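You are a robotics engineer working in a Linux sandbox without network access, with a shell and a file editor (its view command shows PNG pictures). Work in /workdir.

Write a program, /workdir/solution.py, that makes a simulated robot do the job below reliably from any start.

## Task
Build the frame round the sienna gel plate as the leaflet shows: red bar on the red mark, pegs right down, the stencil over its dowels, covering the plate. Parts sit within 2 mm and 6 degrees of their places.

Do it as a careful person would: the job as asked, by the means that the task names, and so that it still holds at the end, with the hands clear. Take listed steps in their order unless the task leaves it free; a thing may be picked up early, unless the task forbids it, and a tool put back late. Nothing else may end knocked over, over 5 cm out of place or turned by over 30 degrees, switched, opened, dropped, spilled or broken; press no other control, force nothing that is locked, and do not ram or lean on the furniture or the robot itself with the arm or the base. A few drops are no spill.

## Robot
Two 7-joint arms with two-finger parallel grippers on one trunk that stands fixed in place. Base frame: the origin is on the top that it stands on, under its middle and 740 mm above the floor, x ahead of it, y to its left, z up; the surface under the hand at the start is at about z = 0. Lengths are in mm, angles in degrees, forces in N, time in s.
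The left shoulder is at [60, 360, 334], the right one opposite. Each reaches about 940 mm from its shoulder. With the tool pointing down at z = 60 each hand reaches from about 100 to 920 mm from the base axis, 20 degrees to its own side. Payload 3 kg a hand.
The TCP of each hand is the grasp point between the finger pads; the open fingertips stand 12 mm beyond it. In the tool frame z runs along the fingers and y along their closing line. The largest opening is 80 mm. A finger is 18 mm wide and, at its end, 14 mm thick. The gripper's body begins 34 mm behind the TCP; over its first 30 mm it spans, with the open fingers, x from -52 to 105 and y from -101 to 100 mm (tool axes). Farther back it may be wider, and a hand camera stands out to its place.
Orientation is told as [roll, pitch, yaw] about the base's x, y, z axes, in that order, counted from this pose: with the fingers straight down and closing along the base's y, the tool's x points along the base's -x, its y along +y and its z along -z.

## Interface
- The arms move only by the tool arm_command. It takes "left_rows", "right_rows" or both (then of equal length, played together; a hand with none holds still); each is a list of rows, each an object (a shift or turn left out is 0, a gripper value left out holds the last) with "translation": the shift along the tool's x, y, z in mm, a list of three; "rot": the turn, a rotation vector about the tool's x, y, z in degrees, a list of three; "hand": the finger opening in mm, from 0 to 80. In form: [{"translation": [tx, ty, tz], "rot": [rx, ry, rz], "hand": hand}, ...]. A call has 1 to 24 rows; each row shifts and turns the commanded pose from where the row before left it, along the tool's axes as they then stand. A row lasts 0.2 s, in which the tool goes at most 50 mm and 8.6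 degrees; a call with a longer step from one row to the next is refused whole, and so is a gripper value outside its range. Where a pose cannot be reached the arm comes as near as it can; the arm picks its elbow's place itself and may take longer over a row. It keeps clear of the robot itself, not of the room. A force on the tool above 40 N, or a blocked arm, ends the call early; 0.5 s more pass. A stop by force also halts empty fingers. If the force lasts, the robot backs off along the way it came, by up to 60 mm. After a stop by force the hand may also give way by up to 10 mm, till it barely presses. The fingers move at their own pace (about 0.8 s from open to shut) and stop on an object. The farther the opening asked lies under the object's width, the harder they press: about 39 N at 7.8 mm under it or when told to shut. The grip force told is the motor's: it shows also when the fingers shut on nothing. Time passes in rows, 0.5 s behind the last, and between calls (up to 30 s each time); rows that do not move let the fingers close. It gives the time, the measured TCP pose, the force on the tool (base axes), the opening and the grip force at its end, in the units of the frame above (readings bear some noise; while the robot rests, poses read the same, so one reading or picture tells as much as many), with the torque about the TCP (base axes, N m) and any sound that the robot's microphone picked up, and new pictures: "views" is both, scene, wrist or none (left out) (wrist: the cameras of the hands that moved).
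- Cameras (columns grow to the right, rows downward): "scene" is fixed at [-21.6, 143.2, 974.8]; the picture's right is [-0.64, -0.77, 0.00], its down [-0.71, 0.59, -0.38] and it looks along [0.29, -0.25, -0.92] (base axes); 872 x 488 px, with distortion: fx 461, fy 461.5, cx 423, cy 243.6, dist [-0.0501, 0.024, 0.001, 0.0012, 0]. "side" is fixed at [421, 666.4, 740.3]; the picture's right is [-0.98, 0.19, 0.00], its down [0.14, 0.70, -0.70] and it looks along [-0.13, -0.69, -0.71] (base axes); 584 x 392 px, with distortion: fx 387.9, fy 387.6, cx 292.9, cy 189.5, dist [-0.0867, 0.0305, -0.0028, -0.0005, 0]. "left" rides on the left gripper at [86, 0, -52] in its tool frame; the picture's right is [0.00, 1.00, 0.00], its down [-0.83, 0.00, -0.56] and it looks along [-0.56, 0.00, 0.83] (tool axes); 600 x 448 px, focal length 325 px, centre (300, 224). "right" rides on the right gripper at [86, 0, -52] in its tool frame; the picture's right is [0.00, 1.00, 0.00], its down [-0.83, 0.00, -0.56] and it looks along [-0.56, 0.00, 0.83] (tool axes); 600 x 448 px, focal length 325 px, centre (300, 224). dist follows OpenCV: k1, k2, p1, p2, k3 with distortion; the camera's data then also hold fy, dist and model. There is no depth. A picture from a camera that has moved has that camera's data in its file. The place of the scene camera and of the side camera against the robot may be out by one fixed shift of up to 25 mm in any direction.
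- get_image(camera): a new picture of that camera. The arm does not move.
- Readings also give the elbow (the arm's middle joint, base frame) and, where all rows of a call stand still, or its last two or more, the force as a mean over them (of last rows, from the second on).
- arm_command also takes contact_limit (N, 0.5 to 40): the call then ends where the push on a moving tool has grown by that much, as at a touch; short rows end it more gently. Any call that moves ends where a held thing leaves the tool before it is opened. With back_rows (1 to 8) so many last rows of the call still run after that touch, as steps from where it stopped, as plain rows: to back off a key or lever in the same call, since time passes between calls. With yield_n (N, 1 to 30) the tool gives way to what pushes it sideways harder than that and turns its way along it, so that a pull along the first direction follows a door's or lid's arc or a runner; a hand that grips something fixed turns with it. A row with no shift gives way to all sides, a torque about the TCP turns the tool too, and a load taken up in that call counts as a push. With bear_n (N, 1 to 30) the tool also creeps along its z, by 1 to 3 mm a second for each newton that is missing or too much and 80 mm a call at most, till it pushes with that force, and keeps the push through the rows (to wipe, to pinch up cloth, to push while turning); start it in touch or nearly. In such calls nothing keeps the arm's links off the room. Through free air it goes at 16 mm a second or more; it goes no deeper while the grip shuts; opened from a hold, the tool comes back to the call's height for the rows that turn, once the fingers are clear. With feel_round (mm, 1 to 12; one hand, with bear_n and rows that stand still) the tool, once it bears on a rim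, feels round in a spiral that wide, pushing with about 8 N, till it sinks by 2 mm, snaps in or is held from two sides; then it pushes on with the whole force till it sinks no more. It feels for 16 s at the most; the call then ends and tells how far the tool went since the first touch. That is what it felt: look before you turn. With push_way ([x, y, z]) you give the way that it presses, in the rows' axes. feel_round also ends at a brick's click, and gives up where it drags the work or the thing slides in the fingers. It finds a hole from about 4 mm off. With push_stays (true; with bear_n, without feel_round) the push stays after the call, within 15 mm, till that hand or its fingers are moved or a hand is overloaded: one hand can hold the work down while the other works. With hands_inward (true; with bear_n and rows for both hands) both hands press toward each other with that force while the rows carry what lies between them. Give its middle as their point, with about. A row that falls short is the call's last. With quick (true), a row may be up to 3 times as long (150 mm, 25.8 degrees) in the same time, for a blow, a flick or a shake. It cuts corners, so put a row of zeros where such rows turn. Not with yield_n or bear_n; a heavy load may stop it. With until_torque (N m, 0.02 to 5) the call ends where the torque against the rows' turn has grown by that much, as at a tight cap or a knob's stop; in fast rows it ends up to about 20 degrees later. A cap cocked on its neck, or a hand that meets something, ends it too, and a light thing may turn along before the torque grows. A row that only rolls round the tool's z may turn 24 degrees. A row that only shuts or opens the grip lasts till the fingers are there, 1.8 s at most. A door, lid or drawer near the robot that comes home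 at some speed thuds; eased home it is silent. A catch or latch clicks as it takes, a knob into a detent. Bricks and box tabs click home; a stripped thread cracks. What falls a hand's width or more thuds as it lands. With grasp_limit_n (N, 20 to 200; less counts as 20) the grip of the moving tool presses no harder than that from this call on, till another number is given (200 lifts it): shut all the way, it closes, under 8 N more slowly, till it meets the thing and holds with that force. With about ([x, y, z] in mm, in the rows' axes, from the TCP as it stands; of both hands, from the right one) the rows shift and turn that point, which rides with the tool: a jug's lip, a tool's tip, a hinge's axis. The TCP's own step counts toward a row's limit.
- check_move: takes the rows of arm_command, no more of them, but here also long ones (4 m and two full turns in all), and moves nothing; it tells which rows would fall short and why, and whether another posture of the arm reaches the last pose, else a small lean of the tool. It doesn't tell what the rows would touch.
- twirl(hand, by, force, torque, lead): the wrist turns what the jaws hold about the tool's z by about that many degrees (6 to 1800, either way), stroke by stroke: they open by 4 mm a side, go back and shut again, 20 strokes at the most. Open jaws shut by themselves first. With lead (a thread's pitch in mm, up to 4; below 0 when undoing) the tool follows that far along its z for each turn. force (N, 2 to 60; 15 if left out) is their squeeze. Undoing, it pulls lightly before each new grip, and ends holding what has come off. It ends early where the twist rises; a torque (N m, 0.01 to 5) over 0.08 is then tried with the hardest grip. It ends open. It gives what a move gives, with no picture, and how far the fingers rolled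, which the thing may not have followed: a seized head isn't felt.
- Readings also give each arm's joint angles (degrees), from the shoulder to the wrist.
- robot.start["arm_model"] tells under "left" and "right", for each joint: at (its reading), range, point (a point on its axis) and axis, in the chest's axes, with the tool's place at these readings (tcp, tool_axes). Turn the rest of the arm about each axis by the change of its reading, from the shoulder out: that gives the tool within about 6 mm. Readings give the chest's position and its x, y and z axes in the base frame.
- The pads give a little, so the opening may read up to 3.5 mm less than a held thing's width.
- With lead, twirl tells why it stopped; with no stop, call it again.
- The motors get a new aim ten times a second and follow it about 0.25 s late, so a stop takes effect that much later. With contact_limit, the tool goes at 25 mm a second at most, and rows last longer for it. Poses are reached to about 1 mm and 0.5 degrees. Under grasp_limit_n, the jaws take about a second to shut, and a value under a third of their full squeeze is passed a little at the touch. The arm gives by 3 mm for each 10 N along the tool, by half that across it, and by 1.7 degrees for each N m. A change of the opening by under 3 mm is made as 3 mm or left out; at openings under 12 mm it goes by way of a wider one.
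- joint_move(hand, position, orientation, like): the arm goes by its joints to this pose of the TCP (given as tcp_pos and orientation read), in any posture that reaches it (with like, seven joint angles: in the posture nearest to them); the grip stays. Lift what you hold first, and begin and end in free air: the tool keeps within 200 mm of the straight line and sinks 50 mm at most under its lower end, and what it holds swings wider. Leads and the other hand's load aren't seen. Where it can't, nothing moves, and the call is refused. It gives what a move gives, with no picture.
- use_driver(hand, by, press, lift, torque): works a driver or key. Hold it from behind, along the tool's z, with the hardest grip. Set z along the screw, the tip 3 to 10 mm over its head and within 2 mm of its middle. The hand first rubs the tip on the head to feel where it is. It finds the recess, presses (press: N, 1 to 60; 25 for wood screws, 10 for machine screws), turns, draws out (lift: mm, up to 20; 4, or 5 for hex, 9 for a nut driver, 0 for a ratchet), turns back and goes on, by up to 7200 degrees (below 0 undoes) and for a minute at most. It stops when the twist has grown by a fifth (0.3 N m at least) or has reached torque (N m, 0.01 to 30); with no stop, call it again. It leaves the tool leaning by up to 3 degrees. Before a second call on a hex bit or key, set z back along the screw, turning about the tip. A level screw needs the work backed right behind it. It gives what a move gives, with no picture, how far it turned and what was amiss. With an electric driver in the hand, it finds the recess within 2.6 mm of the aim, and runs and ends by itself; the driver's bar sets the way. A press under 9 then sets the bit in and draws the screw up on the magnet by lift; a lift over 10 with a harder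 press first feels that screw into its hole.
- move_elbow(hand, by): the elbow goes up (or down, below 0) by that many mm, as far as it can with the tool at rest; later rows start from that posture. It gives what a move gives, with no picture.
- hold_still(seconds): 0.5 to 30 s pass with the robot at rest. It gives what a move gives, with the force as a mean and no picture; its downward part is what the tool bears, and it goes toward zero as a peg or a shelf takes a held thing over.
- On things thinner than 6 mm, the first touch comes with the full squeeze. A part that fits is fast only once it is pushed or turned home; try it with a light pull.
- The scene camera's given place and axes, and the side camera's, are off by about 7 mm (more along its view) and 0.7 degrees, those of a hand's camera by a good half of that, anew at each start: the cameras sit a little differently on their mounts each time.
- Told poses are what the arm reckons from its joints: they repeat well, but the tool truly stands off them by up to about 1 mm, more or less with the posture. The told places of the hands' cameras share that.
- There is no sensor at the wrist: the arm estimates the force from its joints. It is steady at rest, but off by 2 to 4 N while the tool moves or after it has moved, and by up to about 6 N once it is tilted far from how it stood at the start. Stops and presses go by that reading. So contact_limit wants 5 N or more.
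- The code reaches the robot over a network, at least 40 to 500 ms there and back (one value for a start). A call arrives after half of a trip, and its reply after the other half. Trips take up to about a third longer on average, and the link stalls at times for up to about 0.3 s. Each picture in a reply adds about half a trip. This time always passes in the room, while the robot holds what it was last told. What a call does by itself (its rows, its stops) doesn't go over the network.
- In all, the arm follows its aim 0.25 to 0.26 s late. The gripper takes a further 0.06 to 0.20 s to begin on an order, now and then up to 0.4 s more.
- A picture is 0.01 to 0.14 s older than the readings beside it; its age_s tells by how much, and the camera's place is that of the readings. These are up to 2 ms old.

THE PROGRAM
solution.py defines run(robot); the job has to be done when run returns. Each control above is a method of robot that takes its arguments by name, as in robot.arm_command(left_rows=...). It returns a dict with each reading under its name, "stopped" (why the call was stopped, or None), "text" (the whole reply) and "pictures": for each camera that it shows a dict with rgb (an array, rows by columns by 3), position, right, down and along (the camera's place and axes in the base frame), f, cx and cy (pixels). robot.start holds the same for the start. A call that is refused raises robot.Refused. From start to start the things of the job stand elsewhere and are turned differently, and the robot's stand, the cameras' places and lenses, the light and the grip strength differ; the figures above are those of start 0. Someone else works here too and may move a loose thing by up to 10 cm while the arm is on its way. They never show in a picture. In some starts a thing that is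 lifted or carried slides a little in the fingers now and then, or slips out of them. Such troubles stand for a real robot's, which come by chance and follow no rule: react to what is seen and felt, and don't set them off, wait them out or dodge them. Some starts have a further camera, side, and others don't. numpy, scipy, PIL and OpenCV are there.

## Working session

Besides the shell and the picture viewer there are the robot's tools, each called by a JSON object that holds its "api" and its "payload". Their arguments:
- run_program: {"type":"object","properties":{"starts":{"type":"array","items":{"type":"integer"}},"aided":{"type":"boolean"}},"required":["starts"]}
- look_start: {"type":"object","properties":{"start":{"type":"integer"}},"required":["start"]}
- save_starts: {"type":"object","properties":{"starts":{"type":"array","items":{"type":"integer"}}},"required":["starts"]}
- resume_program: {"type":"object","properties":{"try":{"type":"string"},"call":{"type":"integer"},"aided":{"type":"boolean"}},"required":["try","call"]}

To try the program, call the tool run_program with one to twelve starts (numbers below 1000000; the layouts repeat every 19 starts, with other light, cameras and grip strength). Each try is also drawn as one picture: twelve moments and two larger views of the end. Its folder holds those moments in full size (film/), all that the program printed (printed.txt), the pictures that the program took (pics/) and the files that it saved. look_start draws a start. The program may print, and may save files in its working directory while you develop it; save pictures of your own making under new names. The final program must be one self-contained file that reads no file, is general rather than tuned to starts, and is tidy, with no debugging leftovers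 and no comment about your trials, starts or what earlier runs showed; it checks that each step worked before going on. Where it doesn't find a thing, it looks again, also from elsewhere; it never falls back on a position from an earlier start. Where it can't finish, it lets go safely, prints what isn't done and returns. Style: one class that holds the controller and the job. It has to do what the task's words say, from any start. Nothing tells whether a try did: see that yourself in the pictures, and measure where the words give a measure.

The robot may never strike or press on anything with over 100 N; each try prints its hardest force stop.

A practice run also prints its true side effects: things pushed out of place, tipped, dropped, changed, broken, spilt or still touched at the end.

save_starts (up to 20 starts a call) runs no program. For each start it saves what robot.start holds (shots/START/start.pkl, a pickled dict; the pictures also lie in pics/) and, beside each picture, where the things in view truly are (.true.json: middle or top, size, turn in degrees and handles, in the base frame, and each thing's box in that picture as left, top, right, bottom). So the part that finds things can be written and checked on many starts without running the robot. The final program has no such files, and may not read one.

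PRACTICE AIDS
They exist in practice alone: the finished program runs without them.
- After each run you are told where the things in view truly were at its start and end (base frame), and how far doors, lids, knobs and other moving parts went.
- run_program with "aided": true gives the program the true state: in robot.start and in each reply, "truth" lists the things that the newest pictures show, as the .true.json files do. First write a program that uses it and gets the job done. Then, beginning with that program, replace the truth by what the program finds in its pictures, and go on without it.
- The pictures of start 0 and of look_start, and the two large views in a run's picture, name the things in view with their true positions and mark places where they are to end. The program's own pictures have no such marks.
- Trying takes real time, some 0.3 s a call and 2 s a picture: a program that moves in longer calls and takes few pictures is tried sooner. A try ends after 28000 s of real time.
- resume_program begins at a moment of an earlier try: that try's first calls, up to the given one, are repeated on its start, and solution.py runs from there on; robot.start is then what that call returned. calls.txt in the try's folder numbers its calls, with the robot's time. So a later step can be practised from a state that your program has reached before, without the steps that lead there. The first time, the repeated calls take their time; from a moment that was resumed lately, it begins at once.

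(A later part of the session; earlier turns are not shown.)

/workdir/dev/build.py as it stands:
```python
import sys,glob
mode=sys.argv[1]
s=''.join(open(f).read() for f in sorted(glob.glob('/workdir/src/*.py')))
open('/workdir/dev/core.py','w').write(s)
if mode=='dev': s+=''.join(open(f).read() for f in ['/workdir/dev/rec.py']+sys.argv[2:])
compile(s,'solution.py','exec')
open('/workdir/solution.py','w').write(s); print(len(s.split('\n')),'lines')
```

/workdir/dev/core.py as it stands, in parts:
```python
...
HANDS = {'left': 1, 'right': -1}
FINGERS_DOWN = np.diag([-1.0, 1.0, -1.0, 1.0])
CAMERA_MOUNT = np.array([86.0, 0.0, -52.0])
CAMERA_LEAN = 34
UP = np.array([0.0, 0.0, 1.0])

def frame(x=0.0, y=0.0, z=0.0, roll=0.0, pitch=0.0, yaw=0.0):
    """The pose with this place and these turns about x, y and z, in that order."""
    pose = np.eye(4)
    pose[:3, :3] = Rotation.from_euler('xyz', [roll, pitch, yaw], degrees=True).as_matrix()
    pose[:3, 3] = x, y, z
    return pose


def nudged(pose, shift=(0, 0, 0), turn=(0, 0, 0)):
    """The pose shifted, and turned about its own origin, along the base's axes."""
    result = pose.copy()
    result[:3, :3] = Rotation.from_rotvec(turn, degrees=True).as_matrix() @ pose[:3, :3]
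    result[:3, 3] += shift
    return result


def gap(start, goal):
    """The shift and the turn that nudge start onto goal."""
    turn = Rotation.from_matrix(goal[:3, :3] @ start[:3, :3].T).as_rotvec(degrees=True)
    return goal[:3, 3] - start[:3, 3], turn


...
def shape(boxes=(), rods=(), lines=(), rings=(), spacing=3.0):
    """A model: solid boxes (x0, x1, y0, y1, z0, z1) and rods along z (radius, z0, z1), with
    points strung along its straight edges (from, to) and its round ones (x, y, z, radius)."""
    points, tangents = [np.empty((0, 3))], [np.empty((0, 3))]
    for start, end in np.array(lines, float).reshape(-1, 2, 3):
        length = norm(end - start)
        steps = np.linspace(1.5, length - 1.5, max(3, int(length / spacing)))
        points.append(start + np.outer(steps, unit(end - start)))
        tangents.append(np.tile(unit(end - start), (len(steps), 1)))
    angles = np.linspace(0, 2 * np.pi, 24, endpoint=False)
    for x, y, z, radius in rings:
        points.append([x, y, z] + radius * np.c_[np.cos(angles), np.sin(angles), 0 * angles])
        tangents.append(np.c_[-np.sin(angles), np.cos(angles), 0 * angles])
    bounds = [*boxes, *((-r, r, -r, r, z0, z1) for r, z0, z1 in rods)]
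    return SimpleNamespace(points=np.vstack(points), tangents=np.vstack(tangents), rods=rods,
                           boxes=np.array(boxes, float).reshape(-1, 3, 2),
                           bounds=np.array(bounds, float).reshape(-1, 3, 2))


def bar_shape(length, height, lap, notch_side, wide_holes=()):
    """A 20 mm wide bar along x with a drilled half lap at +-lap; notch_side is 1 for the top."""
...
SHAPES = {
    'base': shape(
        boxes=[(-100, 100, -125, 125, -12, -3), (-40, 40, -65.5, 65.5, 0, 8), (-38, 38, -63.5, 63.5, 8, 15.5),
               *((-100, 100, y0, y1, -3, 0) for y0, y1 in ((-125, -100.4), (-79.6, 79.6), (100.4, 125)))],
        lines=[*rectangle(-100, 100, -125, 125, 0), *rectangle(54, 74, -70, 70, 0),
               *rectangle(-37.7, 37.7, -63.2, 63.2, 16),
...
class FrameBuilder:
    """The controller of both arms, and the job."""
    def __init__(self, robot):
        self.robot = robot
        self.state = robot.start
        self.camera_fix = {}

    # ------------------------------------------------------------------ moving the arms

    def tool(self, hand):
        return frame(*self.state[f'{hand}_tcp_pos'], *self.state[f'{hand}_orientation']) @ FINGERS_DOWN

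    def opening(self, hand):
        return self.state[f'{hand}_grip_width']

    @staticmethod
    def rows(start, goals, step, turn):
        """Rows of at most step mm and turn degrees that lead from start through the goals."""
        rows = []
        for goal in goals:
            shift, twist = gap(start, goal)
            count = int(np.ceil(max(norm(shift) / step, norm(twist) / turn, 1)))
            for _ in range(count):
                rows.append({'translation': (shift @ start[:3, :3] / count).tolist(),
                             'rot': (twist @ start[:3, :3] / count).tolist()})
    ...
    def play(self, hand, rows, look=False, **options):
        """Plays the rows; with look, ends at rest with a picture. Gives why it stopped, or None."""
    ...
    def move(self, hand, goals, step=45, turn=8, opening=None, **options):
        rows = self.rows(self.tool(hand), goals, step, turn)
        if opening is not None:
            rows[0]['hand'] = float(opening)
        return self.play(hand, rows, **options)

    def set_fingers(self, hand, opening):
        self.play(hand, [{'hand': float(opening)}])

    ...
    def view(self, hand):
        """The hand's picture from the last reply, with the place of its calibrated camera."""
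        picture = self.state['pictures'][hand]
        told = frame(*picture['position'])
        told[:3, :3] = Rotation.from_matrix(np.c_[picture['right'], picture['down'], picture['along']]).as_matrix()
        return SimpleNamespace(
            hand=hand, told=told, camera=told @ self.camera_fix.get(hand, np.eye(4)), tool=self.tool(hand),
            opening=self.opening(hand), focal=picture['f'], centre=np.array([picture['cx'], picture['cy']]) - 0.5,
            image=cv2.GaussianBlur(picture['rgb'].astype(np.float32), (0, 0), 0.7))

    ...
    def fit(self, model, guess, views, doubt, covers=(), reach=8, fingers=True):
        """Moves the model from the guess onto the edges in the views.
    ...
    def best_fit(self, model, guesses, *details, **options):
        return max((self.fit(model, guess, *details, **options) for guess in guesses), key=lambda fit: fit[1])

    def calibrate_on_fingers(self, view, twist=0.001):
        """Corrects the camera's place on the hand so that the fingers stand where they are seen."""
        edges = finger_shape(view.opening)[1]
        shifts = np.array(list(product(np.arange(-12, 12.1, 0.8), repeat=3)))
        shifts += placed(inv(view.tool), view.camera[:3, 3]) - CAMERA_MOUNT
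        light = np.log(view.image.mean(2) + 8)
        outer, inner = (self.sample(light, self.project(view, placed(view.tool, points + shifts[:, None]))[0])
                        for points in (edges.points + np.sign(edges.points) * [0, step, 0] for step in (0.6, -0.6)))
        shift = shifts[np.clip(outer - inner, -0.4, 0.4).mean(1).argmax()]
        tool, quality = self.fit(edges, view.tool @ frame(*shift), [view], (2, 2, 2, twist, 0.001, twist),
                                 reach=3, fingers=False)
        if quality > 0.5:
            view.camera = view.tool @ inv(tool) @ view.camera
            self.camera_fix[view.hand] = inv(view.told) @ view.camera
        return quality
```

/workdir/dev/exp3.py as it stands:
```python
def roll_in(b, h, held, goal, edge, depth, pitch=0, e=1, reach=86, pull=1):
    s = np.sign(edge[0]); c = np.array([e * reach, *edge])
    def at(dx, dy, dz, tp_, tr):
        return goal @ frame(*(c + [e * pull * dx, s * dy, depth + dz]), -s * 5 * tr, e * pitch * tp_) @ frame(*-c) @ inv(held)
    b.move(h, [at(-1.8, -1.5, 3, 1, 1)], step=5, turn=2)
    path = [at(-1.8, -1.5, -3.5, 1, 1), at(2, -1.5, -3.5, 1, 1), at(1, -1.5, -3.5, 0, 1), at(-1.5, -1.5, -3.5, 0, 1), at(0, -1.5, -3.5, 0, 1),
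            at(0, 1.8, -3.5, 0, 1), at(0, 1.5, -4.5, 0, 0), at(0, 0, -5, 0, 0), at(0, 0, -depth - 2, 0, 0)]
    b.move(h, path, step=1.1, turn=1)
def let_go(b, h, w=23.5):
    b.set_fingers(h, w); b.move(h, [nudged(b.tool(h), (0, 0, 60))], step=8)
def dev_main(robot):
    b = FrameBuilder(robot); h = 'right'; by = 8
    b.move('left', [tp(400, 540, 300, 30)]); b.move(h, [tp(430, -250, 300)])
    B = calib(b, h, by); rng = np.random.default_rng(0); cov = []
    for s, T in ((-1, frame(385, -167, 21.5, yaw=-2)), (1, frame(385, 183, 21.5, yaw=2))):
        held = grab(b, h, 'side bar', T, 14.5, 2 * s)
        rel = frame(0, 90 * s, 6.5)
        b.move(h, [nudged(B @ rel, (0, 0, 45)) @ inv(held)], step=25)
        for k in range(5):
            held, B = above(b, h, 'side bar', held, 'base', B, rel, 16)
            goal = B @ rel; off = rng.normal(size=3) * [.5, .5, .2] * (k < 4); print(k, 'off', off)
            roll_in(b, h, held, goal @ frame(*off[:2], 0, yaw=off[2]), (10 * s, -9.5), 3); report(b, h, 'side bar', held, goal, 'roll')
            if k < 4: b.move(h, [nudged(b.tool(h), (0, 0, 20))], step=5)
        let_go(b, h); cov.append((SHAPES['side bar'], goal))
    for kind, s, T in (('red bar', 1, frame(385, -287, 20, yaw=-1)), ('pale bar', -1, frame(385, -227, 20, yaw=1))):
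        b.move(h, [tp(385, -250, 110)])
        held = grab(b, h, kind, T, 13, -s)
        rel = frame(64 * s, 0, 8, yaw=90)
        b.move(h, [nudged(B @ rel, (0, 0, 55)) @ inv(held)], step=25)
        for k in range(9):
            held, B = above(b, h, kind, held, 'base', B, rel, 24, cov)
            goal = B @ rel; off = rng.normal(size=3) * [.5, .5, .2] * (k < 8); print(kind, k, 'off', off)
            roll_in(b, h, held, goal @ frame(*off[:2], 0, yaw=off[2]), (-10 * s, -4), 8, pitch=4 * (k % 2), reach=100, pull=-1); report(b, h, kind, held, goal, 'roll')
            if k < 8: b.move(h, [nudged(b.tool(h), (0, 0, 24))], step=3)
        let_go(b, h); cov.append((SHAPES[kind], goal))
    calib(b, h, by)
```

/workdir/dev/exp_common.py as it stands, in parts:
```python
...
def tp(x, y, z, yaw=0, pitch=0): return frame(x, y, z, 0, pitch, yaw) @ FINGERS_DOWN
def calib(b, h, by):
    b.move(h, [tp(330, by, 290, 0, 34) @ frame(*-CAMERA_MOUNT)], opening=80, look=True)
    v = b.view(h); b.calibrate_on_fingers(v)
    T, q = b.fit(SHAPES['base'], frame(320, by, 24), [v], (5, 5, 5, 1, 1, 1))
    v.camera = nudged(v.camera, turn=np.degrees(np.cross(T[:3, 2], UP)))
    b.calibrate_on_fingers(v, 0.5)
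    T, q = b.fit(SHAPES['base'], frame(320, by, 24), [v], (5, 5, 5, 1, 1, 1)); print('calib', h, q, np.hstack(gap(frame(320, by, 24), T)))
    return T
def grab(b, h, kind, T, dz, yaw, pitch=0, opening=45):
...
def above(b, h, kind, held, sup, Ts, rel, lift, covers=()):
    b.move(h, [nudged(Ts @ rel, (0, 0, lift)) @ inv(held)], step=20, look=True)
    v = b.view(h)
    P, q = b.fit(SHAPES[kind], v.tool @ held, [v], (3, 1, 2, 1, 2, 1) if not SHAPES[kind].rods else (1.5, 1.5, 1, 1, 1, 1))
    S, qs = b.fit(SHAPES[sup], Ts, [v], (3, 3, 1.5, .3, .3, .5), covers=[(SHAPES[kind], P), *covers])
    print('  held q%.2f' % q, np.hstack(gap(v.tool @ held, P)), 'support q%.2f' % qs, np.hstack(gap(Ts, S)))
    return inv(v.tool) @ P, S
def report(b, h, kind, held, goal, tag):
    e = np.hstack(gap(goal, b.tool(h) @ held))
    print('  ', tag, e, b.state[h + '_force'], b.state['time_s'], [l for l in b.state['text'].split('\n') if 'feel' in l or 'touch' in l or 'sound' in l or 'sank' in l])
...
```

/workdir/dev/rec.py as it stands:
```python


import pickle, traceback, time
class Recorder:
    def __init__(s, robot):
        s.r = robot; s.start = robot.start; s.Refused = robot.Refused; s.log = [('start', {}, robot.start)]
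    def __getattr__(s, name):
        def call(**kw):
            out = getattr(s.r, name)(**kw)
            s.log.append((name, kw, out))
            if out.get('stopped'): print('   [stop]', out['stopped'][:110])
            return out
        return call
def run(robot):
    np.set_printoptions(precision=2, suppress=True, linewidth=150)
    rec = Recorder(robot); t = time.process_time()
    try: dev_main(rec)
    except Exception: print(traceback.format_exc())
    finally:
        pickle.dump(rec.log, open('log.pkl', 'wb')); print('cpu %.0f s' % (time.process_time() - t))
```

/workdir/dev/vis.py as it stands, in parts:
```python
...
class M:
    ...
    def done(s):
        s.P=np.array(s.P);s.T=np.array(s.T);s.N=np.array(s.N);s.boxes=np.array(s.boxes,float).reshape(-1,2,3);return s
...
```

```bash
cd /workdir && python - <<'E'
s=open('src/a_head.py').read()
s=s.replace("CAMERA_MOUNT = np.array([86.0, 0.0, -52.0])\nCAMERA_LEAN = 34\n","CAMERA_PLACE = np.array([86.0, 0.0, -52.0])\nCAMERA_LEAN = 34\n")
open('src/a_head.py','w').write(s)
s=open('src/b_arm.py').read()
s=s.replace("        self.camera_fix = {}\n","        self.mounts = {hand: frame(*CAMERA_PLACE, -CAMERA_LEAN, 0, 90) for hand in HANDS}\n")
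open('src/b_arm.py','w').write(s)
s=open('src/c_fit.py').read()
a=s.index("        told = frame(*picture"); z=s.index("    @staticmethod\n    def project")
s=s[:a]+'''        return SimpleNamespace(
            hand=hand, tool=self.tool(hand), camera=self.tool(hand) @ self.mounts[hand], opening=self.opening(hand),
            focal=picture['f'], centre=np.array([picture['cx'], picture['cy']]) - 0.5,
            image=cv2.GaussianBlur(picture['rgb'].astype(np.float32), (0, 0), 0.7))

'''+s[z:]
s=s.replace("CAMERA_MOUNT","CAMERA_PLACE").replace("self.camera_fix[view.hand] = inv(view.told) @ view.camera","self.mounts[view.hand] = inv(view.tool) @ view.camera")
open('src/c_fit.py','w').write(s)
s=open('dev/exp_common.py').read().replace("CAMERA_MOUNT","CAMERA_PLACE"); open('dev/exp_common.py','w').write(s)
s=open('dev/exp3.py').read().replace("for k in range(5):","for k in range(4, 5):"); open('dev/exp3.py','w').write(s)
E
python dev/build.py dev dev/exp_common.py dev/exp3.py
cat > /tmp/a.py <<'E'
import sys; sys.path.insert(0,'dev')
from core import *
import pickle
np.set_printoptions(precision=2,suppress=True,linewidth=150)
L=pickle.load(open('runs/008_start16/log.pkl','rb'))
class R: start=L[0][1]
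b=FrameBuilder(R); done=set(); G=frame(320,-142,24)
print(b.mounts['left'])
for n,r in L:
  if n=='cal':
    for h in r['pictures']:
        b.state=r; v=b.view(h)
        if h not in done:
            done.add(h); b.calibrate_on_fingers(v)
            T, q = b.fit(SHAPES['base'], G, [v], (5, 5, 5, 1, 1, 1))
            v.camera = nudged(v.camera, turn=np.degrees(np.cross(T[:3, 2], UP)))
            b.calibrate_on_fingers(v, 0.5)
        T, q = b.fit(SHAPES['base'], G, [v], (5, 5, 5, 1, 1, 1)); T2, q = b.fit(SHAPES['base'], G, [v], (5, 5, .3, .05, .05, 1)); print(h,r[h+'_orientation'],'%.2f'%q,np.hstack(gap(G,T)),np.hstack(gap(G,T2)))
L=pickle.load(open('runs/012_start0/log.pkl','rb'))
b.state=L[3][2]; v=b.view('right'); b.calibrate_on_fingers(v)
T, q = b.fit(SHAPES['base'], frame(320, 8, 24), [v], (5, 5, 5, 1, 1, 1))
v.camera = nudged(v.camera, turn=np.degrees(np.cross(T[:3, 2], UP)))
b.calibrate_on_fingers(v, 0.5)
for i,kind,x in ((75,'red bar',384),(80,'red bar',384),(128,'pale bar',256)):
    b.state=L[i][2]; v=b.view('right')
    bar=v.tool@frame(0,0,12.6)@FINGERS_DOWN
    B=frame(319.5,8.3,24)
    cov=[(SHAPES['side bar'],B@frame(0,s*90,6.5)) for s in (1,-1)]
    P,q=b.fit(SHAPES[kind],bar,[v],(3,1,2,1,2,1))
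    T,q2=b.fit(SHAPES['base'],B,[v],(3,3,1.5,.3,.3,.5),covers=[(SHAPES[kind],P),*cov]); print(q,q2,np.hstack(gap(B,T)),np.hstack(gap(bar,P)))
E
python /tmp/a.py
```

```text
403 lines
[[  0.    -0.83  -0.56  86.  ]
 [  1.     0.     0.     0.  ]
 [  0.    -0.56   0.83 -52.  ]
 [  0.     0.     0.     1.  ]]
left [-0.1, 34.1, -0.1] 0.82 [ 0.65 -0.37  0.59 -0.08  0.01  0.05] [ 0.64 -0.44  0.5  -0.01  0.    0.04]
left [0.1, 10.2, 0.2] 0.78 [ 0.23 -0.17  0.39 -0.1  -0.29 -0.04] [ 0.31 -0.26  0.38 -0.01 -0.07 -0.05]
left [0.1, 30.1, -45.0] 0.84 [ 0.12 -0.44  0.25 -0.26  0.04  0.07] [ 0.11 -0.65  0.23 -0.04  0.01  0.08]
left [0.1, 30.0, -90.0] 0.83 [ 0.04 -0.16  0.27 -0.08  0.04  0.01] [ 0.01 -0.22  0.25 -0.01  0.01  0.01]
left [0.0, 4.8, -89.9] 0.81 [-0.21 -0.41  0.39 -0.17  0.18 -0.04] [-0.32 -0.44  0.43 -0.06  0.01 -0.03]
left [-0.2, 25.0, -135.2] 0.85 [-0.37  0.18  0.59 -0.04  0.18  0.07] [-0.44  0.15  0.55 -0.01  0.04  0.07]
left [-0.2, 30.0, 30.0] 0.84 [ 0.51 -0.31  0.22 -0.08 -0.16  0.1 ] [ 0.59 -0.38  0.18 -0.02 -0.03  0.1 ]
left [0.3, 34.0, -19.7] 0.81 [ 0.58 -0.82  0.64 -0.24 -0.13  0.11] [ 0.66 -1.05  0.41 -0.01 -0.    0.11]
right [-0.2, 34.0, -0.1] 0.89 [0.2  0.45 0.31 0.11 0.01 0.08] [0.2  0.52 0.28 0.02 0.   0.08]
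right [0.0, 10.1, -0.2] 0.86 [ 0.09  0.61  0.13  0.16 -0.2   0.1 ] [ 0.14  0.74  0.15  0.04 -0.07  0.1 ]
right [0.3, 29.8, 45.2] 0.90 [-0.13  0.64  0.4   0.19  0.07  0.05] [-0.15  0.76  0.39  0.05  0.01  0.04]
right [-0.2, 30.2, 90.2] 0.90 [-0.3   0.25  0.11  0.09  0.09  0.12] [-0.33  0.3   0.1   0.03  0.03  0.13]
right [0.0, 4.9, 89.8] 0.87 [-0.24  0.35  0.39  0.03  0.1   0.18] [-0.28  0.35  0.38  0.01  0.02  0.17]
right [0.3, 25.0, 135.1] 0.91 [-0.21  0.15  0.18 -0.01  0.25  0.1 ] [-0.28  0.14  0.19 -0.01  0.07  0.1 ]
right [0.1, 30.0, -30.2] 0.91 [ 0.16  0.44  0.25  0.09 -0.08  0.04] [ 0.19  0.5   0.23  0.03 -0.02  0.04]
right [0.0, 34.2, 20.2] 0.88 [ 0.15  0.8   0.64  0.2  -0.02  0.07] [ 0.17  0.93  0.49  0.01 -0.    0.06]
0.7738597184777658 0.8701672728412966 [ 0.27 -0.16 -0.38  0.01 -0.1   0.15] [-0.08 -0.53  0.34 -0.26  0.08 -0.14]
0.779493358726199 0.8995874819792269 [ 0.18 -0.61 -0.46  0.02 -0.04  0.12] [-0.04 -0.58  0.31 -0.75 -0.01 -0.09]
0.81409899062612 0.7581826602703735 [ 0.77 -0.3  -0.13 -0.13 -0.22  0.14] [ 0.05 -0.36 -0.12  0.25 -0.02  0.12]
```

{"api": "run_program", "payload": {"starts": [0], "aided": true}}

```text
start 0: the program ran to its end; ended at 333 s after 133 calls; force stops 2, the hardest at 58 N; side effects: none; picture: runs/013_start0/film.png
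truly, at the start (base frame, mm): dark side bar middle [385.0, 183.0, 22.0], turned -88.0 degrees; dark side bar middle [385.0, -167.0, 22.0], turned -92.0 degrees; pale front bar middle [385.0, -227.0, 20.0], turned 1.0 degrees; red back bar middle [385.0, -287.0, 20.0], turned -1.0 degrees; yellow peg middle [245.0, -167.0, 30.0], turned -90.0 degrees; yellow peg middle [245.0, -217.0, 30.0], turned -90.0 degrees; yellow peg middle [245.0, -267.0, 30.0], turned -90.0 degrees; yellow peg middle [245.0, -317.0, 30.0], turned -90.0 degrees; register dowel middle [232.0, 155.0, 30.0], turned 81.0 degrees; register dowel middle [245.0, 258.0, 30.0], turned -90.0 degrees; framed pebble stencil middle [351.0, 309.0, 19.0], turned -145.0 degrees; frame leaflet middle [620.0, 8.0, 133.0], turned -90.0 degrees; frame project board middle [355.0, 8.0, 16.0], turned -90.0 degrees; gel plate base middle [320.0, 8.0, 26.0], turned -90.0 degrees; teal t-shirt middle [329.0, -496.0, 32.0], its own corners (two of the hem, then the upper outer ends) [[241.0, -504.0, 2.0], [314.0, -491.0, 1.0], [374.0, -594.0, 1.0], [270.0, -420.0, 1.0]], the middle of its top edge [416.0, -519.0, 2.0], 21% lying open
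truly, at the end (base frame, mm): dark side bar middle [320.0, 98.0, 31.0], turned -90.0 degrees; dark side bar middle [320.0, -82.0, 31.0], turned -90.0 degrees; pale front bar middle [385.0, -232.0, 20.0], turned 0.0 degrees; red back bar middle [385.0, -250.0, 22.0], turned 0.0 degrees; yellow peg middle [245.0, -167.0, 30.0], turned -90.0 degrees; yellow peg middle [245.0, -217.0, 30.0], turned -90.0 degrees; yellow peg middle [245.0, -267.0, 30.0], turned -90.0 degrees; yellow peg middle [245.0, -317.0, 30.0], turned -90.0 degrees; register dowel middle [232.0, 155.0, 30.0], turned 81.0 degrees; register dowel middle [245.0, 258.0, 30.0], turned -90.0 degrees; framed pebble stencil middle [352.0, 309.0, 19.0], turned -145.0 degrees; gel plate base middle [320.0, 8.0, 26.0], turned -90.0 degrees; frame project board middle [355.0, 8.0, 16.0], turned -90.0 degrees; frame leaflet middle [620.0, 8.0, 133.0], turned -90.0 degrees; spotted cloth middle [332.0, 521.0, 15.0], its own corners [[468.0, 591.0, 1.0], [253.0, 601.0, 1.0], [205.0, 443.0, 1.0], [448.0, 453.0, 2.0]], 38% lying open
.29 -0.15  0.    0.01  0.01 -0.05]
red bar 7 off [-0.46 -0.23  0.04]
   roll [ 1.98  0.48  7.68 -0.37 -0.78 -0.34] [-0.8, -6.4, 24.0] 179.4 []
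  held q0.66 [ 0.05 -0.12  0.61  0.38  0.09 -0.17] support q0.84 [-0.02  0.17  0.09 -0.08 -0.02  0.05]
red bar 8 off [-0. -0. -0.]
   [stop] stopped in row 23 (right hand): the force on the tool passed its limit at 58 N (the readings are from after th
   roll [ 1.33 -0.12  8.48 -0.72  4.71 -0.08] [-1.3, 0.4, -0.6] 189.7 []
see pale bar 0.91 [ 0.05  1.22  0.54  0.07  0.39 -0.18]
grip 0.0 27.6
  held q0.33 [ 1.28 -0.27  1.74 -1.11  0.1  -0.1 ] support q0.89 [-0.72  0.58 -0.14  0.12 -0.14  0.09]
pale bar 0 off [0.27 0.11 0.07]
   roll [ 0.38  0.3  -2.   -0.2  -0.06 -0.13] [2.2, 0.3, -1.1] 217.5 []
  held q0.22 [ 1.31 -1.05  1.03 -0.14  0.14  0.37] support q0.92 [-0.07  0.01  0.   -0.01  0.    0.02]
pale bar 1 off [-0.33 -0.06  0.16]
   roll [-0.1   0.65 -1.99 -0.33  0.28  0.12] [-0.1, -0.2, -0.2] 232.0 []
  held q0.16 [ 0.56 -0.    0.51  0.02  0.05 -0.  ] support q0.91 [-0.25  0.08 -0.09  0.03  0.01  0.  ]
pale bar 2 off [ 0.75 -0.63  0.3 ]
   roll [ 1.54  0.99 -2.17 -0.34 -0.18  0.1 ] [-1.8, -0.4, -1.0] 245.0 []
  held q0.26 [ 0.25 -0.83  0.33  0.26  0.03 -0.1 ] support q0.88 [ 0.11 -0.08 -0.04  0.01  0.02 -0.05]
pale bar 3 off [0.67 0.39 0.05]
   roll [-0.45  0.79 -1.74  0.22 -0.07  0.25] [-0.1, -2.1, -1.3] 259.2 []
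  held q0.16 [ 0.35 -0.01  0.21  0.24  0.04 -0.23] support q0.90 [-0.06  0.06  0.06  0.    0.01  0.05]
pale bar 4 off [-0.16  0.73  0.39]
   roll [-0.51 -0.69 -2.38 -0.05 -0.05  0.77] [0.0, 0.9, -1.7] 272.3 []
  held q0.14 [ 0.37 -0.01  0.43  0.13  0.04 -0.1 ] support q0.88 [-0.11  0.   -0.25 -0.01  0.02  0.01]
pale bar 5 off [0.9  0.66 0.07]
   roll [-0.28  1.16 -2.3   0.09 -0.33  0.06] [-0.6, -0.9, -0.3] 286.5 []
  held q0.16 [ 0.1  -0.    0.15  0.06  0.01 -0.11] support q0.89 [-0.09 -0.09  0.26  0.02 -0.02 -0.06]
pale bar 6 off [-0.6  -0.    0.13]
   roll [ 0.3  -0.09 -1.88 -0.07 -0.31 -0.19] [1.9, 0.1, -2.0] 299.1 []
  held q0.15 [ 0.3   0.01  0.3  -0.19  0.03  0.19] support q0.87 [ 0.11  0.12 -0.12 -0.01  0.04  0.02]
pale bar 7 off [-0.64  0.2   0.09]
   roll [ 0.59 -0.42 -1.96  0.24  0.08  0.39] [-0.2, -1.2, -2.1] 313.2 []
  held q0.16 [ 0.36  0.    0.3  -0.01  0.03 -0.06] support q0.87 [-0.13 -0.11  0.04 -0.01 -0.07  0.04]
pale bar 8 off [ 0. -0. -0.]
   roll [-0.07  0.28 -2.3   0.15 -0.01 -0.02] [0.7, 0.2, -1.4] 325.8 []
calib right 0.7181815282779171 [ 0.05  0.38 -0.9   0.08 -0.01  0.12]
cpu 3 s
```

```bash
cd /workdir && cat $(ls -d runs/* | tail -1)/printed.txt | cut -c1-220 | head -42
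```

```text
calib right 0.8815325795146245 [ 0.21 -0.06 -0.62  0.07 -0.    0.03]
see side bar 0.86 [-0.46  0.46 -0.21  0.03  0.03  0.13]
grip 19.1 38.9
  held q0.54 [ 0.22 -0.04  0.41  0.35 -1.17 -0.47] support q0.89 [-1.2  -0.08  0.49  0.13 -0.2   0.2 ]
4 off [ 0. -0.  0.]
   roll [-0.03  0.07  0.65  0.26  0.07 -0.07] [2.8, -1.6, 4.7] 28.1 []
see side bar 0.85 [-1.03  0.49 -0.37  0.03  0.09  0.14]
grip 19.1 38.6
  held q0.61 [ 0.18  0.37 -0.64  0.41  0.13 -0.21] support q0.90 [ 0.24  1.   -0.58 -0.11  0.05 -0.11]
4 off [ 0. -0.  0.]
   roll [ 0.09  0.04 -0.04  0.05 -0.02  0.01] [0.3, -1.5, 0.8] 52.4 []
see red bar 0.90 [-0.34  0.19  0.26  0.04  0.25  0.16]
grip 19.1 39.0
  held q0.78 [ 0.19  0.48 -0.05  0.08  0.09 -0.  ] support q0.85 [ 0.44 -0.64  0.21  0.    0.11  0.01]
red bar 0 off [ 0.65  0.47 -0.14]
   roll [ 0.48  1.94  6.58  0.33 -0.13 -0.27] [-3.3, -5.6, 25.6] 80.3 []
  held q0.77 [-0.02 -0.03  1.76 -0.65  0.14  0.2 ] support q0.89 [ 0.1  -0.18 -0.1  -0.03 -0.02 -0.01]
red bar 1 off [-0.63 -0.31  0.01]
   roll [ 1.16  0.59  4.5  -0.69  0.03  0.14] [-1.2, -0.9, 13.2] 94.7 []
  held q0.77 [-0.01 -0.08  0.32 -1.85 -0.06  0.18] support q0.87 [0.31 0.21 0.04 0.07 0.03 0.06]
red bar 2 off [-1.16 -0.11 -0.25]
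   roll [ 1.86  0.08  4.57  0.59 -0.65 -0.27] [1.9, -4.0, 20.6] 108.3 []
  held q0.72 [-0.1  -0.09  3.03 -0.78 -0.05 -0.14] support q0.87 [-0.3  -0.27  0.01 -0.08 -0.07 -0.1 ]
red bar 3 off [-0.37 -0.27 -0.06]
   roll [ 1.06 -0.08  7.11 -0.1  -0.02  0.03] [-1.8, -1.7, 24.2] 123.1 []
  held q0.70 [ 0.08 -0.13  1.23 -0.03  0.    0.25] support q0.86 [ 0.37 -0.04  0.16 -0.01  0.08 -0.04]
red bar 4 off [ 0.21  0.52 -0.03]
   [stop] stopped in row 10 (right hand): the force on the tool passed its limit at 57 N (the readings are from after th
   roll [-0.24  0.15  0.17 -0.42  0.01 -0.17] [1.7, -1.4, -2.4] 136.7 []
  held q0.70 [ 0.01  0.02  0.28  0.26 -0.02 -0.08] support q0.87 [-0.16 -0.06  0.01 -0.06  0.07  0.01]
red bar 5 off [ 0.68 -0.33  0.07]
   roll [ 0.49  1.75  4.41 -0.6   0.12  0.36] [-5.8, -4.4, 15.9] 151.1 []
  held q0.67 [-0.01 -0.03  0.61 -1.9   0.02 -0.34] support q0.87 [ 0.09 -0.23  0.08 -0.03  0.06  0.03]
red bar 6 off [ 0.45  0.05 -0.15]
   roll [ 0.8   2.04  5.87  0.43 -0.12 -0.02] [-5.6, -4.2, 24.4] 164.6 []
  held q0.67 [ 0.03 -0.04  2.42 -0.49  0.04  0.1 ] support q0.87 [-0.29 -0.15  0.    0.01  0.01 -0.05]
red bar 7 off [-0.46 -0.23  0.04]
   roll [ 1.98  0.48  7.68 -0.37 -0.78 -0.34] [-0.8, -6.4, 24.0] 179.4 []
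  held q0.66 [ 0.05 -0.12  0.61  0.38  0.09 -0.17] support q0.84 [-0.02  0.17  0.09 -0.08 -0.02  0.05]
red bar 8 off [-0. -0. -0.]
   [stop] stopped in row 23 (right hand): the force on the tool passed its limit at 58 N (the readings are from after th
   roll [ 1.33 -0.12  8.48 -0.72  4.71 -0.08] [-1.3, 0.4, -0.6] 189.7 []
```

```bash
cd /workdir && python - <<'E'
import pickle
L=pickle.load(open('runs/013_start0/log.pkl','rb'))
for i in range(72,86):
    n,k,r=L[i]; print(i,len(k.get('right_rows',[])),[x.get('hand') for x in k.get('right_rows',[])][:1],r['right_tcp_pos'],r['right_orientation'],r['right_force'],r['right_grip_width'],r['right_grip_force'],(r['stopped'] or '')[:200])
E
cat > dev/exp4.py <<'E'

def dev_main(robot):
    b = FrameBuilder(robot); h = 'right'; by = 8
    b.move('left', [tp(400, 540, 300, 30)]); b.move(h, [tp(430, -250, 300)])
    B = calib(b, h, by); rng = np.random.default_rng(0); cov = []
    for s, T in ((-1, frame(385, -167, 21.5, yaw=-2)), (1, frame(385, 183, 21.5, yaw=2))):
        held = grab(b, h, 'side bar', T, 14.5, 2 * s)
        rel = frame(0, 90 * s, 6.5)
        b.move(h, [nudged(B @ rel, (0, 0, 45)) @ inv(held)], step=25)
        held, B = above(b, h, 'side bar', held, 'base', B, rel, 16)
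        goal = B @ rel
        roll_in(b, h, held, goal, (10 * s, -9.5), 3); report(b, h, 'side bar', held, goal, 'roll')
        let_go(b, h); cov.append((SHAPES['side bar'], goal))
    kind, s, T = ('red bar', 1, frame(385, -287, 20, yaw=-1))
    b.move(h, [tp(385, -250, 110)])
    held = grab(b, h, kind, T, 13, -s)
    rel = frame(64 * s, 0, 8, yaw=90)
    b.move(h, [nudged(B @ rel, (0, 0, 55)) @ inv(held)], step=25)
    for roll, deep, way in ((5, 3.5, 1), (5, 2.2, 1), (3, 2.2, -1), (3, 3.5, -1)):
        held, B = above(b, h, kind, held, 'base', B, rel, 24, cov)
        goal = B @ rel; c = np.array([0, -10, -4])
        def at(dx, dy, dz, tr): return goal @ frame(*(c + [way * dx, -dy, 8 + dz]), roll * tr) @ frame(*-c) @ inv(held)
        b.move(h, [at(-2, -1.5, 3, 1)], step=5, turn=2)
        b.move(h, [at(-2, -1.5, -deep, 1)], step=1.1); print('TRIAL', roll, deep, way)
        for k in range(9):
            report(b, h, kind, held, goal, 'step %d' % k)
            b.play(h, [{'translation': (0.8 * way * goal[:3, 0] @ b.tool(h)[:3, :3]).tolist()}], look=k in (3, 6))
            if k in (3, 6): print([(t['centre'], t['tilt'], t['foot_top_z']) for t in b.state['truth'] if 'side' in t['name']])
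        b.move(h, [nudged(b.tool(h), (0, 0, 20))], step=3)
E
sed -n '1,/^def dev_main/p' dev/exp3.py | head -n -1 >> dev/exp_common.py; python dev/build.py dev dev/exp_common.py dev/exp4.py
```

```text
72 24 [None] [384.1, 7.4, 50.0] [5.3, -4.9, 89.5] [-2.4, 0.1, 23.7] 19.4 39.7 
73 17 [None] [385.8, 6.8, 43.0] [-0.7, -5.4, 89.8] [-0.8, -6.4, 24.0] 19.4 39.6 
74 8 [None] [383.5, 6.2, 56.9] [0.0, -5.4, 89.7] [-0.2, -0.8, -4.1] 19.4 39.4 
75 4 [None] [383.3, 6.5, 59.3] [0.4, -5.7, 90.2] [1.9, 0.2, -5.9] 19.4 39.2 
76 3 [None] [383.9, 9.1, 48.0] [4.8, -6.3, 89.9] [0.3, -2.4, 3.2] 19.4 38.8 
77 24 [None] [385.4, 6.6, 43.3] [4.7, -4.6, 89.8] [-1.3, 0.4, -0.6] 19.4 38.7 stopped in row 23 (right hand): the force on the tool passed its limit at 58 N (the readings are from after the stop); the commanded pose is now the measured one
78 1 [23.5] [385.8, 7.0, 43.7] [5.1, -4.5, 89.7] [0.4, -1.7, 0.4] 24.4 17.8 
79 8 [None] [385.0, 6.6, 103.2] [5.1, -4.6, 89.7] [0.9, 1.6, -5.0] 24.2 17.2 
80 12 [None] [384.4, -249.9, 110.4] [0.0, 0.0, 0.2] [0.2, 0.8, -3.0] 24.2 17.4 
81 4 [45.0] [385.3, -226.8, 92.4] [0.0, 0.0, 0.6] [1.2, -1.7, -3.8] 45.3 0.0 
82 3 [None] [385.0, -226.4, 49.3] [0.0, 0.0, 0.7] [0.5, 0.2, -3.3] 45.3 0.0 
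83 4 [None] [385.4, -225.1, 39.9] [-0.8, -0.1, 1.1] [-4.8, -3.2, 17.7] 45.5 0.8 
84 1 [0.0] [387.0, -223.8, 40.3] [-0.1, -0.4, 1.0] [3.5, 0.6, 18.2] 0.0 27.6 
85 5 [None] [385.6, -225.8, 88.3] [-0.1, -0.1, 1.0] [-0.7, -1.6, -2.2] 0.0 26.8 
406 lines
```

{"api": "run_program", "payload": {"starts": [0], "aided": true}}

```text
start 0: the program ran to its end; ended at 135 s after 86 calls; force stops 2, the hardest at 66 N; side effects: gf head is still touched; picture: runs/014_start0/film.png
truly, at the start (base frame, mm): dark side bar middle [385.0, 183.0, 22.0], turned -88.0 degrees; dark side bar middle [385.0, -167.0, 22.0], turned -92.0 degrees; pale front bar middle [385.0, -227.0, 20.0], turned 1.0 degrees; red back bar middle [385.0, -287.0, 20.0], turned -1.0 degrees; yellow peg middle [245.0, -167.0, 30.0], turned -90.0 degrees; yellow peg middle [245.0, -217.0, 30.0], turned -90.0 degrees; yellow peg middle [245.0, -267.0, 30.0], turned -90.0 degrees; yellow peg middle [245.0, -317.0, 30.0], turned -90.0 degrees; register dowel middle [232.0, 155.0, 30.0], turned 81.0 degrees; register dowel middle [245.0, 258.0, 30.0], turned -90.0 degrees; framed pebble stencil middle [351.0, 309.0, 19.0], turned -145.0 degrees; frame leaflet middle [620.0, 8.0, 133.0], turned -90.0 degrees; frame project board middle [355.0, 8.0, 16.0], turned -90.0 degrees; gel plate base middle [320.0, 8.0, 26.0], turned -90.0 degrees; teal t-shirt middle [329.0, -496.0, 32.0], its own corners (two of the hem, then the upper outer ends) [[241.0, -504.0, 2.0], [314.0, -491.0, 1.0], [374.0, -594.0, 1.0], [270.0, -420.0, 1.0]], the middle of its top edge [416.0, -519.0, 2.0], 21% lying open
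truly, at the end (base frame, mm): dark side bar middle [319.0, 97.0, 32.0], turned -90.0 degrees; dark side bar middle [318.0, -82.0, 32.0], turned -90.0 degrees; pale front bar middle [385.0, -227.0, 20.0], turned 1.0 degrees; red back bar middle [383.0, 2.0, 56.0], turned 90.0 degrees; yellow peg middle [245.0, -167.0, 30.0], turned -90.0 degrees; yellow peg middle [245.0, -217.0, 30.0], turned -90.0 degrees; yellow peg middle [245.0, -267.0, 30.0], turned -90.0 degrees; yellow peg middle [245.0, -317.0, 30.0], turned -90.0 degrees; register dowel middle [232.0, 155.0, 30.0], turned 81.0 degrees; register dowel middle [245.0, 258.0, 30.0], turned -90.0 degrees; framed pebble stencil middle [351.0, 309.0, 19.0], turned -145.0 degrees; frame project board middle [355.0, 8.0, 16.0], turned -90.0 degrees; gel plate base middle [320.0, 8.0, 26.0], turned -90.0 degrees; frame leaflet middle [620.0, 8.0, 133.0], turned -90.0 degrees; spotted cloth middle [332.0, 521.0, 15.0], its own corners [[468.0, 591.0, 1.0], [253.0, 601.0, 1.0], [205.0, 443.0, 1.0], [448.0, 453.0, 2.0]], 38% lying open
.0, 43.0])]
   step 4 [-0.42  0.09  9.56 -0.14  4.58  0.16] [1.4, 0.2, -2.7] 95.6 []
   step 5 [ 0.28  0.87  9.36 -0.24  4.58  0.16] [1.0, -0.9, -2.5] 96.6 []
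   step 6 [-0.22  1.49  9.66 -0.14  4.58  0.16] [1.6, -1.3, -2.4] 97.5 []
[([320.0, 99.0, 31.0], 0, [21.0, 40.0]), ([320.0, -84.0, 32.0], 10, [21.0, 43.0])]
   step 7 [ 0.18  2.49  9.36 -0.14  4.58  0.16] [0.7, -0.2, -2.8] 98.9 []
   step 8 [-0.32  3.29  9.46 -0.14  4.58  0.16] [2.4, 0.2, -2.5] 99.8 []
  held q0.79 [ 0.01 -0.09  1.18 -1.18 -0.05  0.  ] support q0.88 [ 0.07  0.16  0.23  0.02  0.04 -0.04]
TRIAL 3 2.2 -1
   step 0 [-0.45  2.85 13.32  0.09  3.1  -0.1 ] [-0.9, -4.5, 20.2] 107.7 []
   step 1 [-0.13  2.95 13.52  0.09  3.   -0.1 ] [-1.1, -0.7, 19.3] 108.5 []
   step 2 [-0.    2.97 13.51  0.18  2.9  -0.  ] [0.6, 1.3, 18.4] 109.4 []
   step 3 [ 0.07  2.57 13.52  0.18  3.    0.1 ] [-1.2, 1.8, 18.8] 110.3 []
[([320.0, 97.0, 32.0], 9, [21.0, 44.0]), ([321.0, -84.0, 33.0], 3, [23.0, 43.0])]
   step 4 [ 0.17  0.87 13.42  0.18  3.    0.1 ] [-0.5, 0.4, 18.7] 111.7 []
   step 5 [ 0.17  0.57 13.32  0.18  3.    0.1 ] [-0.2, 0.5, 18.4] 112.7 []
   [stop] stopped in row 1 (right hand): the force on the tool passed its limit at 40 N (the readings are from after the
   step 6 [-0.4   0.17  9.92  0.58  2.9   0.11] [2.4, 0.6, -4.4] 113.7 []
[([320.0, 98.0, 31.0], 1, [21.0, 40.0]), ([320.0, -83.0, 32.0], 10, [21.0, 43.0])]
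   step 7 [-0.3  -0.43 10.12  0.58  2.9   0.11] [1.5, 1.3, -4.4] 115.2 []
   step 8 [-0.21 -0.86 10.52  0.88  2.9   0.22] [2.1, 3.0, -4.3] 116.1 []
  held q0.81 [ 0.02 -0.21 -0.21 -1.7  -0.02 -0.03] support q0.88 [ 0.1  -0.53  0.03  0.05 -0.01  0.02]
TRIAL 3 3.5 -1
   step 0 [-0.94  2.18  9.86 -0.36  2.7   0.11] [-0.8, 1.2, 12.5] 124.0 []
   step 1 [-0.92  2.1   9.76 -0.26  2.6   0.01] [1.0, 3.1, 11.6] 124.8 []
   step 2 [-0.82  1.71  9.86 -0.25  2.6  -0.09] [-0.6, 3.7, 11.9] 125.7 []
   step 3 [-0.82  0.13  9.86 -0.15  2.6  -0.09] [0.7, 1.5, 12.2] 126.6 []
[([320.0, 95.0, 33.0], 18, [21.0, 45.0]), ([320.0, -85.0, 35.0], 10, [24.0, 46.0])]
   step 4 [-0.92 -0.89  9.66 -0.25  2.6  -0.09] [0.8, 0.8, 11.7] 128.0 []
   step 5 [-0.99 -1.59  9.46 -0.25  2.5  -0.09] [1.1, 2.9, 11.7] 129.0 []
   step 6 [-1.09 -1.57  9.46 -0.15  2.5  -0.09] [1.2, 4.2, 11.6] 129.8 []
[([320.0, 95.0, 33.0], 21, [21.0, 46.0]), ([319.0, -85.0, 35.0], 19, [21.0, 49.0])]
   step 7 [-0.99 -1.79  8.86  0.15  2.5  -0.08] [2.2, 7.3, 3.5] 131.3 []
   step 8 [-1.32 -1.65  7.37  0.74  2.6   0.03] [1.3, 7.7, 5.6] 132.2 []
cpu 1 s
```

```bash
cd /workdir && cat $(ls -d runs/* | tail -1)/printed.txt | cut -c1-220 | head -42
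```

```text
calib right 0.888487110768728 [-0.42  0.12 -0.31  0.05  0.1  -0.  ]
see side bar 0.84 [-0.46  0.07  0.08  0.12  0.17  0.12]
grip 19.1 38.4
  held q0.59 [-0.18  0.17 -0.54  0.16  0.08  0.05] support q0.90 [-0.59 -0.03  0.36  0.18 -0.21  0.24]
   roll [ 0.21  0.04 -0.26 -0.05 -0.04 -0.07] [1.4, -2.6, 4.9] 29.3 []
see side bar 0.83 [-0.75  0.43 -0.25  0.06  0.13  0.15]
grip 19.1 39.0
  held q0.63 [-0.03 -0.07 -0.5   0.37  0.05  0.02] support q0.89 [ 0.54  0.63 -0.82 -0.06  0.02 -0.18]
   roll [-0.38  0.2  -0.14  0.17  0.17  0.11] [1.4, -0.3, 1.6] 53.3 []
see red bar 0.90 [-0.22  0.23  0.19  0.06  0.28  0.19]
grip 19.1 39.0
  held q0.81 [-0.04  0.03 -1.65  0.06  0.02 -0.27] support q0.89 [ 0.28 -0.62  0.4  -0.11  0.03  0.16]
TRIAL 5 3.5 1
   step 0 [-0.92 -0.67  8.59  0.01  4.74 -0.07] [-0.2, 0.5, 5.6] 74.6 []
   step 1 [-0.82 -0.64  8.59  0.11  4.74 -0.06] [-0.2, 0.6, 5.6] 75.5 []
   step 2 [-0.1  -0.42  5.8   0.2   5.04  0.14] [0.9, -2.1, 0.3] 76.5 []
   step 3 [-0.87  0.13  5.99  0.    4.94  0.03] [1.7, -2.3, -2.0] 77.3 []
[([320.0, 99.0, 31.0], 0, [21.0, 40.0]), ([320.0, -82.0, 31.0], 0, [21.0, 40.0])]
   step 4 [-1.2   0.57  4.8  -0.21  5.04  0.33] [1.5, -2.9, -2.4] 78.8 []
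   step 5 [-0.72  0.72  4.5  -0.4   5.14  0.02] [-0.3, -4.2, -3.1] 79.7 []
   step 6 [-0.82  0.82  4.9  -0.4   5.14  0.12] [0.0, -6.2, -3.2] 80.6 []
[([320.0, 99.0, 31.0], 0, [21.0, 40.0]), ([320.0, -81.0, 31.0], 1, [21.0, 40.0])]
   step 7 [-0.72  0.8   4.7  -0.5   5.13  0.01] [0.0, -10.1, -1.6] 82.0 []
   step 8 [-0.72  0.9   4.7  -0.5   5.13  0.01] [0.0, -10.1, -1.7] 83.0 []
  held q0.79 [-0.01  0.1   0.19  1.17 -0.02 -0.03] support q0.89 [-0.07  0.12 -0.25 -0.09  0.03 -0.07]
TRIAL 5 2.2 1
   step 0 [ 0.41 -0.88 12.96  0.35  4.49  0.29] [-2.5, -1.3, 25.9] 91.4 []
   step 1 [ 0.51 -0.7  12.96  0.25  4.49  0.28] [-2.6, -5.1, 26.5] 92.3 []
   [stop] stopped in row 1 (right hand): the force on the tool passed its limit at 66 N (the readings are from after the
   step 2 [-0.42 -0.93  9.86 -0.24  4.58  0.16] [0.3, 0.4, -0.3] 93.3 []
   step 3 [-0.42 -1.03  9.86 -0.24  4.58  0.16] [0.9, 1.2, -1.5] 94.2 []
[([320.0, 99.0, 31.0], 0, [21.0, 40.0]), ([320.0, -84.0, 32.0], 10, [21.0, 43.0])]
   step 4 [-0.42  0.09  9.56 -0.14  4.58  0.16] [1.4, 0.2, -2.7] 95.6 []
   step 5 [ 0.28  0.87  9.36 -0.24  4.58  0.16] [1.0, -0.9, -2.5] 96.6 []
   step 6 [-0.22  1.49  9.66 -0.14  4.58  0.16] [1.6, -1.3, -2.4] 97.5 []
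[([320.0, 99.0, 31.0], 0, [21.0, 40.0]), ([320.0, -84.0, 32.0], 10, [21.0, 43.0])]
   step 7 [ 0.18  2.49  9.36 -0.14  4.58  0.16] [0.7, -0.2, -2.8] 98.9 []
   step 8 [-0.32  3.29  9.46 -0.14  4.58  0.16] [2.4, 0.2, -2.5] 99.8 []
  held q0.79 [ 0.01 -0.09  1.18 -1.18 -0.05  0.  ] support q0.88 [ 0.07  0.16  0.23  0.02  0.04 -0.04]
TRIAL 3 2.2 -1
   step 0 [-0.45  2.85 13.32  0.09  3.1  -0.1 ] [-0.9, -4.5, 20.2] 107.7 []
   step 1 [-0.13  2.95 13.52  0.09  3.   -0.1 ] [-1.1, -0.7, 19.3] 108.5 []
```

```bash
cd /workdir
cat > dev/exp5.py <<'E'

def place_side(b, h, B, s, T, cov):
    held = grab(b, h, 'side bar', T, 14.5, 2 * s)
    rel = frame(0, 90 * s, 6.5)
    b.move(h, [nudged(B @ rel, (0, 0, 45)) @ inv(held)], step=25)
    held, B = above(b, h, 'side bar', held, 'base', B, rel, 16)
    goal = B @ rel
    roll_in(b, h, held, goal, (10 * s, -9.5), 3); report(b, h, 'side bar', held, goal, 'roll')
    let_go(b, h); cov.append((SHAPES['side bar'], goal))
def place_cross(b, h, B, kind, s, T, cov, e=1):
    held = grab(b, h, kind, T, 13, -s)
    rel = frame(64 * s, 6 * e, 8, yaw=90)
    b.move(h, [nudged(B @ rel, (0, 0, 55)) @ inv(held)], step=25)
    held, B = above(b, h, kind, held, 'base', B, rel, 24, cov)
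    goal = B @ rel; c = np.array([0, -10 * s, -8])
    def at(dy, dz, tr): return goal @ frame(*(c + [0, -s * dy, dz]), 5 * s * tr) @ frame(*-c) @ inv(held)
    b.move(h, [at(-1.5, 19, 1)], step=5, turn=2)
    b.move(h, [at(-1.5, 13, 1), at(1.8, 13, 1), at(1.5, 12, 0), at(0, 11, 0), at(0, 7.5, 0)], step=1.1, turn=1); report(b, h, kind, held, goal, 'in notch')
    b.set_fingers(h, 28); b.move(h, [nudged(b.tool(h), (0, 0, 30))], step=8)
    goal = B @ frame(64 * s, 0, 8, yaw=90)
    def f(d, z): return B @ frame(64 * s, e * (112 + 9 + d), z - 24 + 12.3, yaw=90) @ FINGERS_DOWN
    b.move(h, [f(11, 62)], step=25, opening=0); b.move(h, [f(11, 36)], step=6); b.move(h, [f(-0.7, 36)], step=1); print('pushed', np.hstack(gap(f(0, 36), b.tool(h))), b.state[h + '_force'])
    b.move(h, [f(4, 36), f(4, 70)], step=6); b.move(h, [f(-100, 110)], opening=50, look=True)
    P, q = b.best_fit(SHAPES[kind], [goal, nudged(goal, (0, 0, 8))], [b.view(h)], (2, 2, 2, 1, 2, 1)); print('after', q, np.hstack(gap(goal, P)))
    print([(t['name'][:4], t['centre'], t['tilt']) for t in b.state['truth'] if 'bar' in t['name']])
    cov.append((SHAPES[kind], goal))
def dev_main(robot):
    b = FrameBuilder(robot); h = 'right'; by = 8
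    b.move('left', [tp(400, 540, 300, 30)]); b.move(h, [tp(430, -250, 300)])
    B = calib(b, h, by); cov = []
    for s, T in ((-1, frame(385, -167, 21.5, yaw=-2)), (1, frame(385, 183, 21.5, yaw=2))): place_side(b, h, B, s, T, cov)
    for kind, s, T in (('red bar', 1, frame(385, -287, 20, yaw=-1)), ('pale bar', -1, frame(385, -227, 20, yaw=1))):
        b.move(h, [tp(385, -250, 110)]); place_cross(b, h, B, kind, s, T, cov)
    calib(b, h, by)
E
python dev/build.py dev dev/exp_common.py dev/exp5.py
```

```text
411 lines
```

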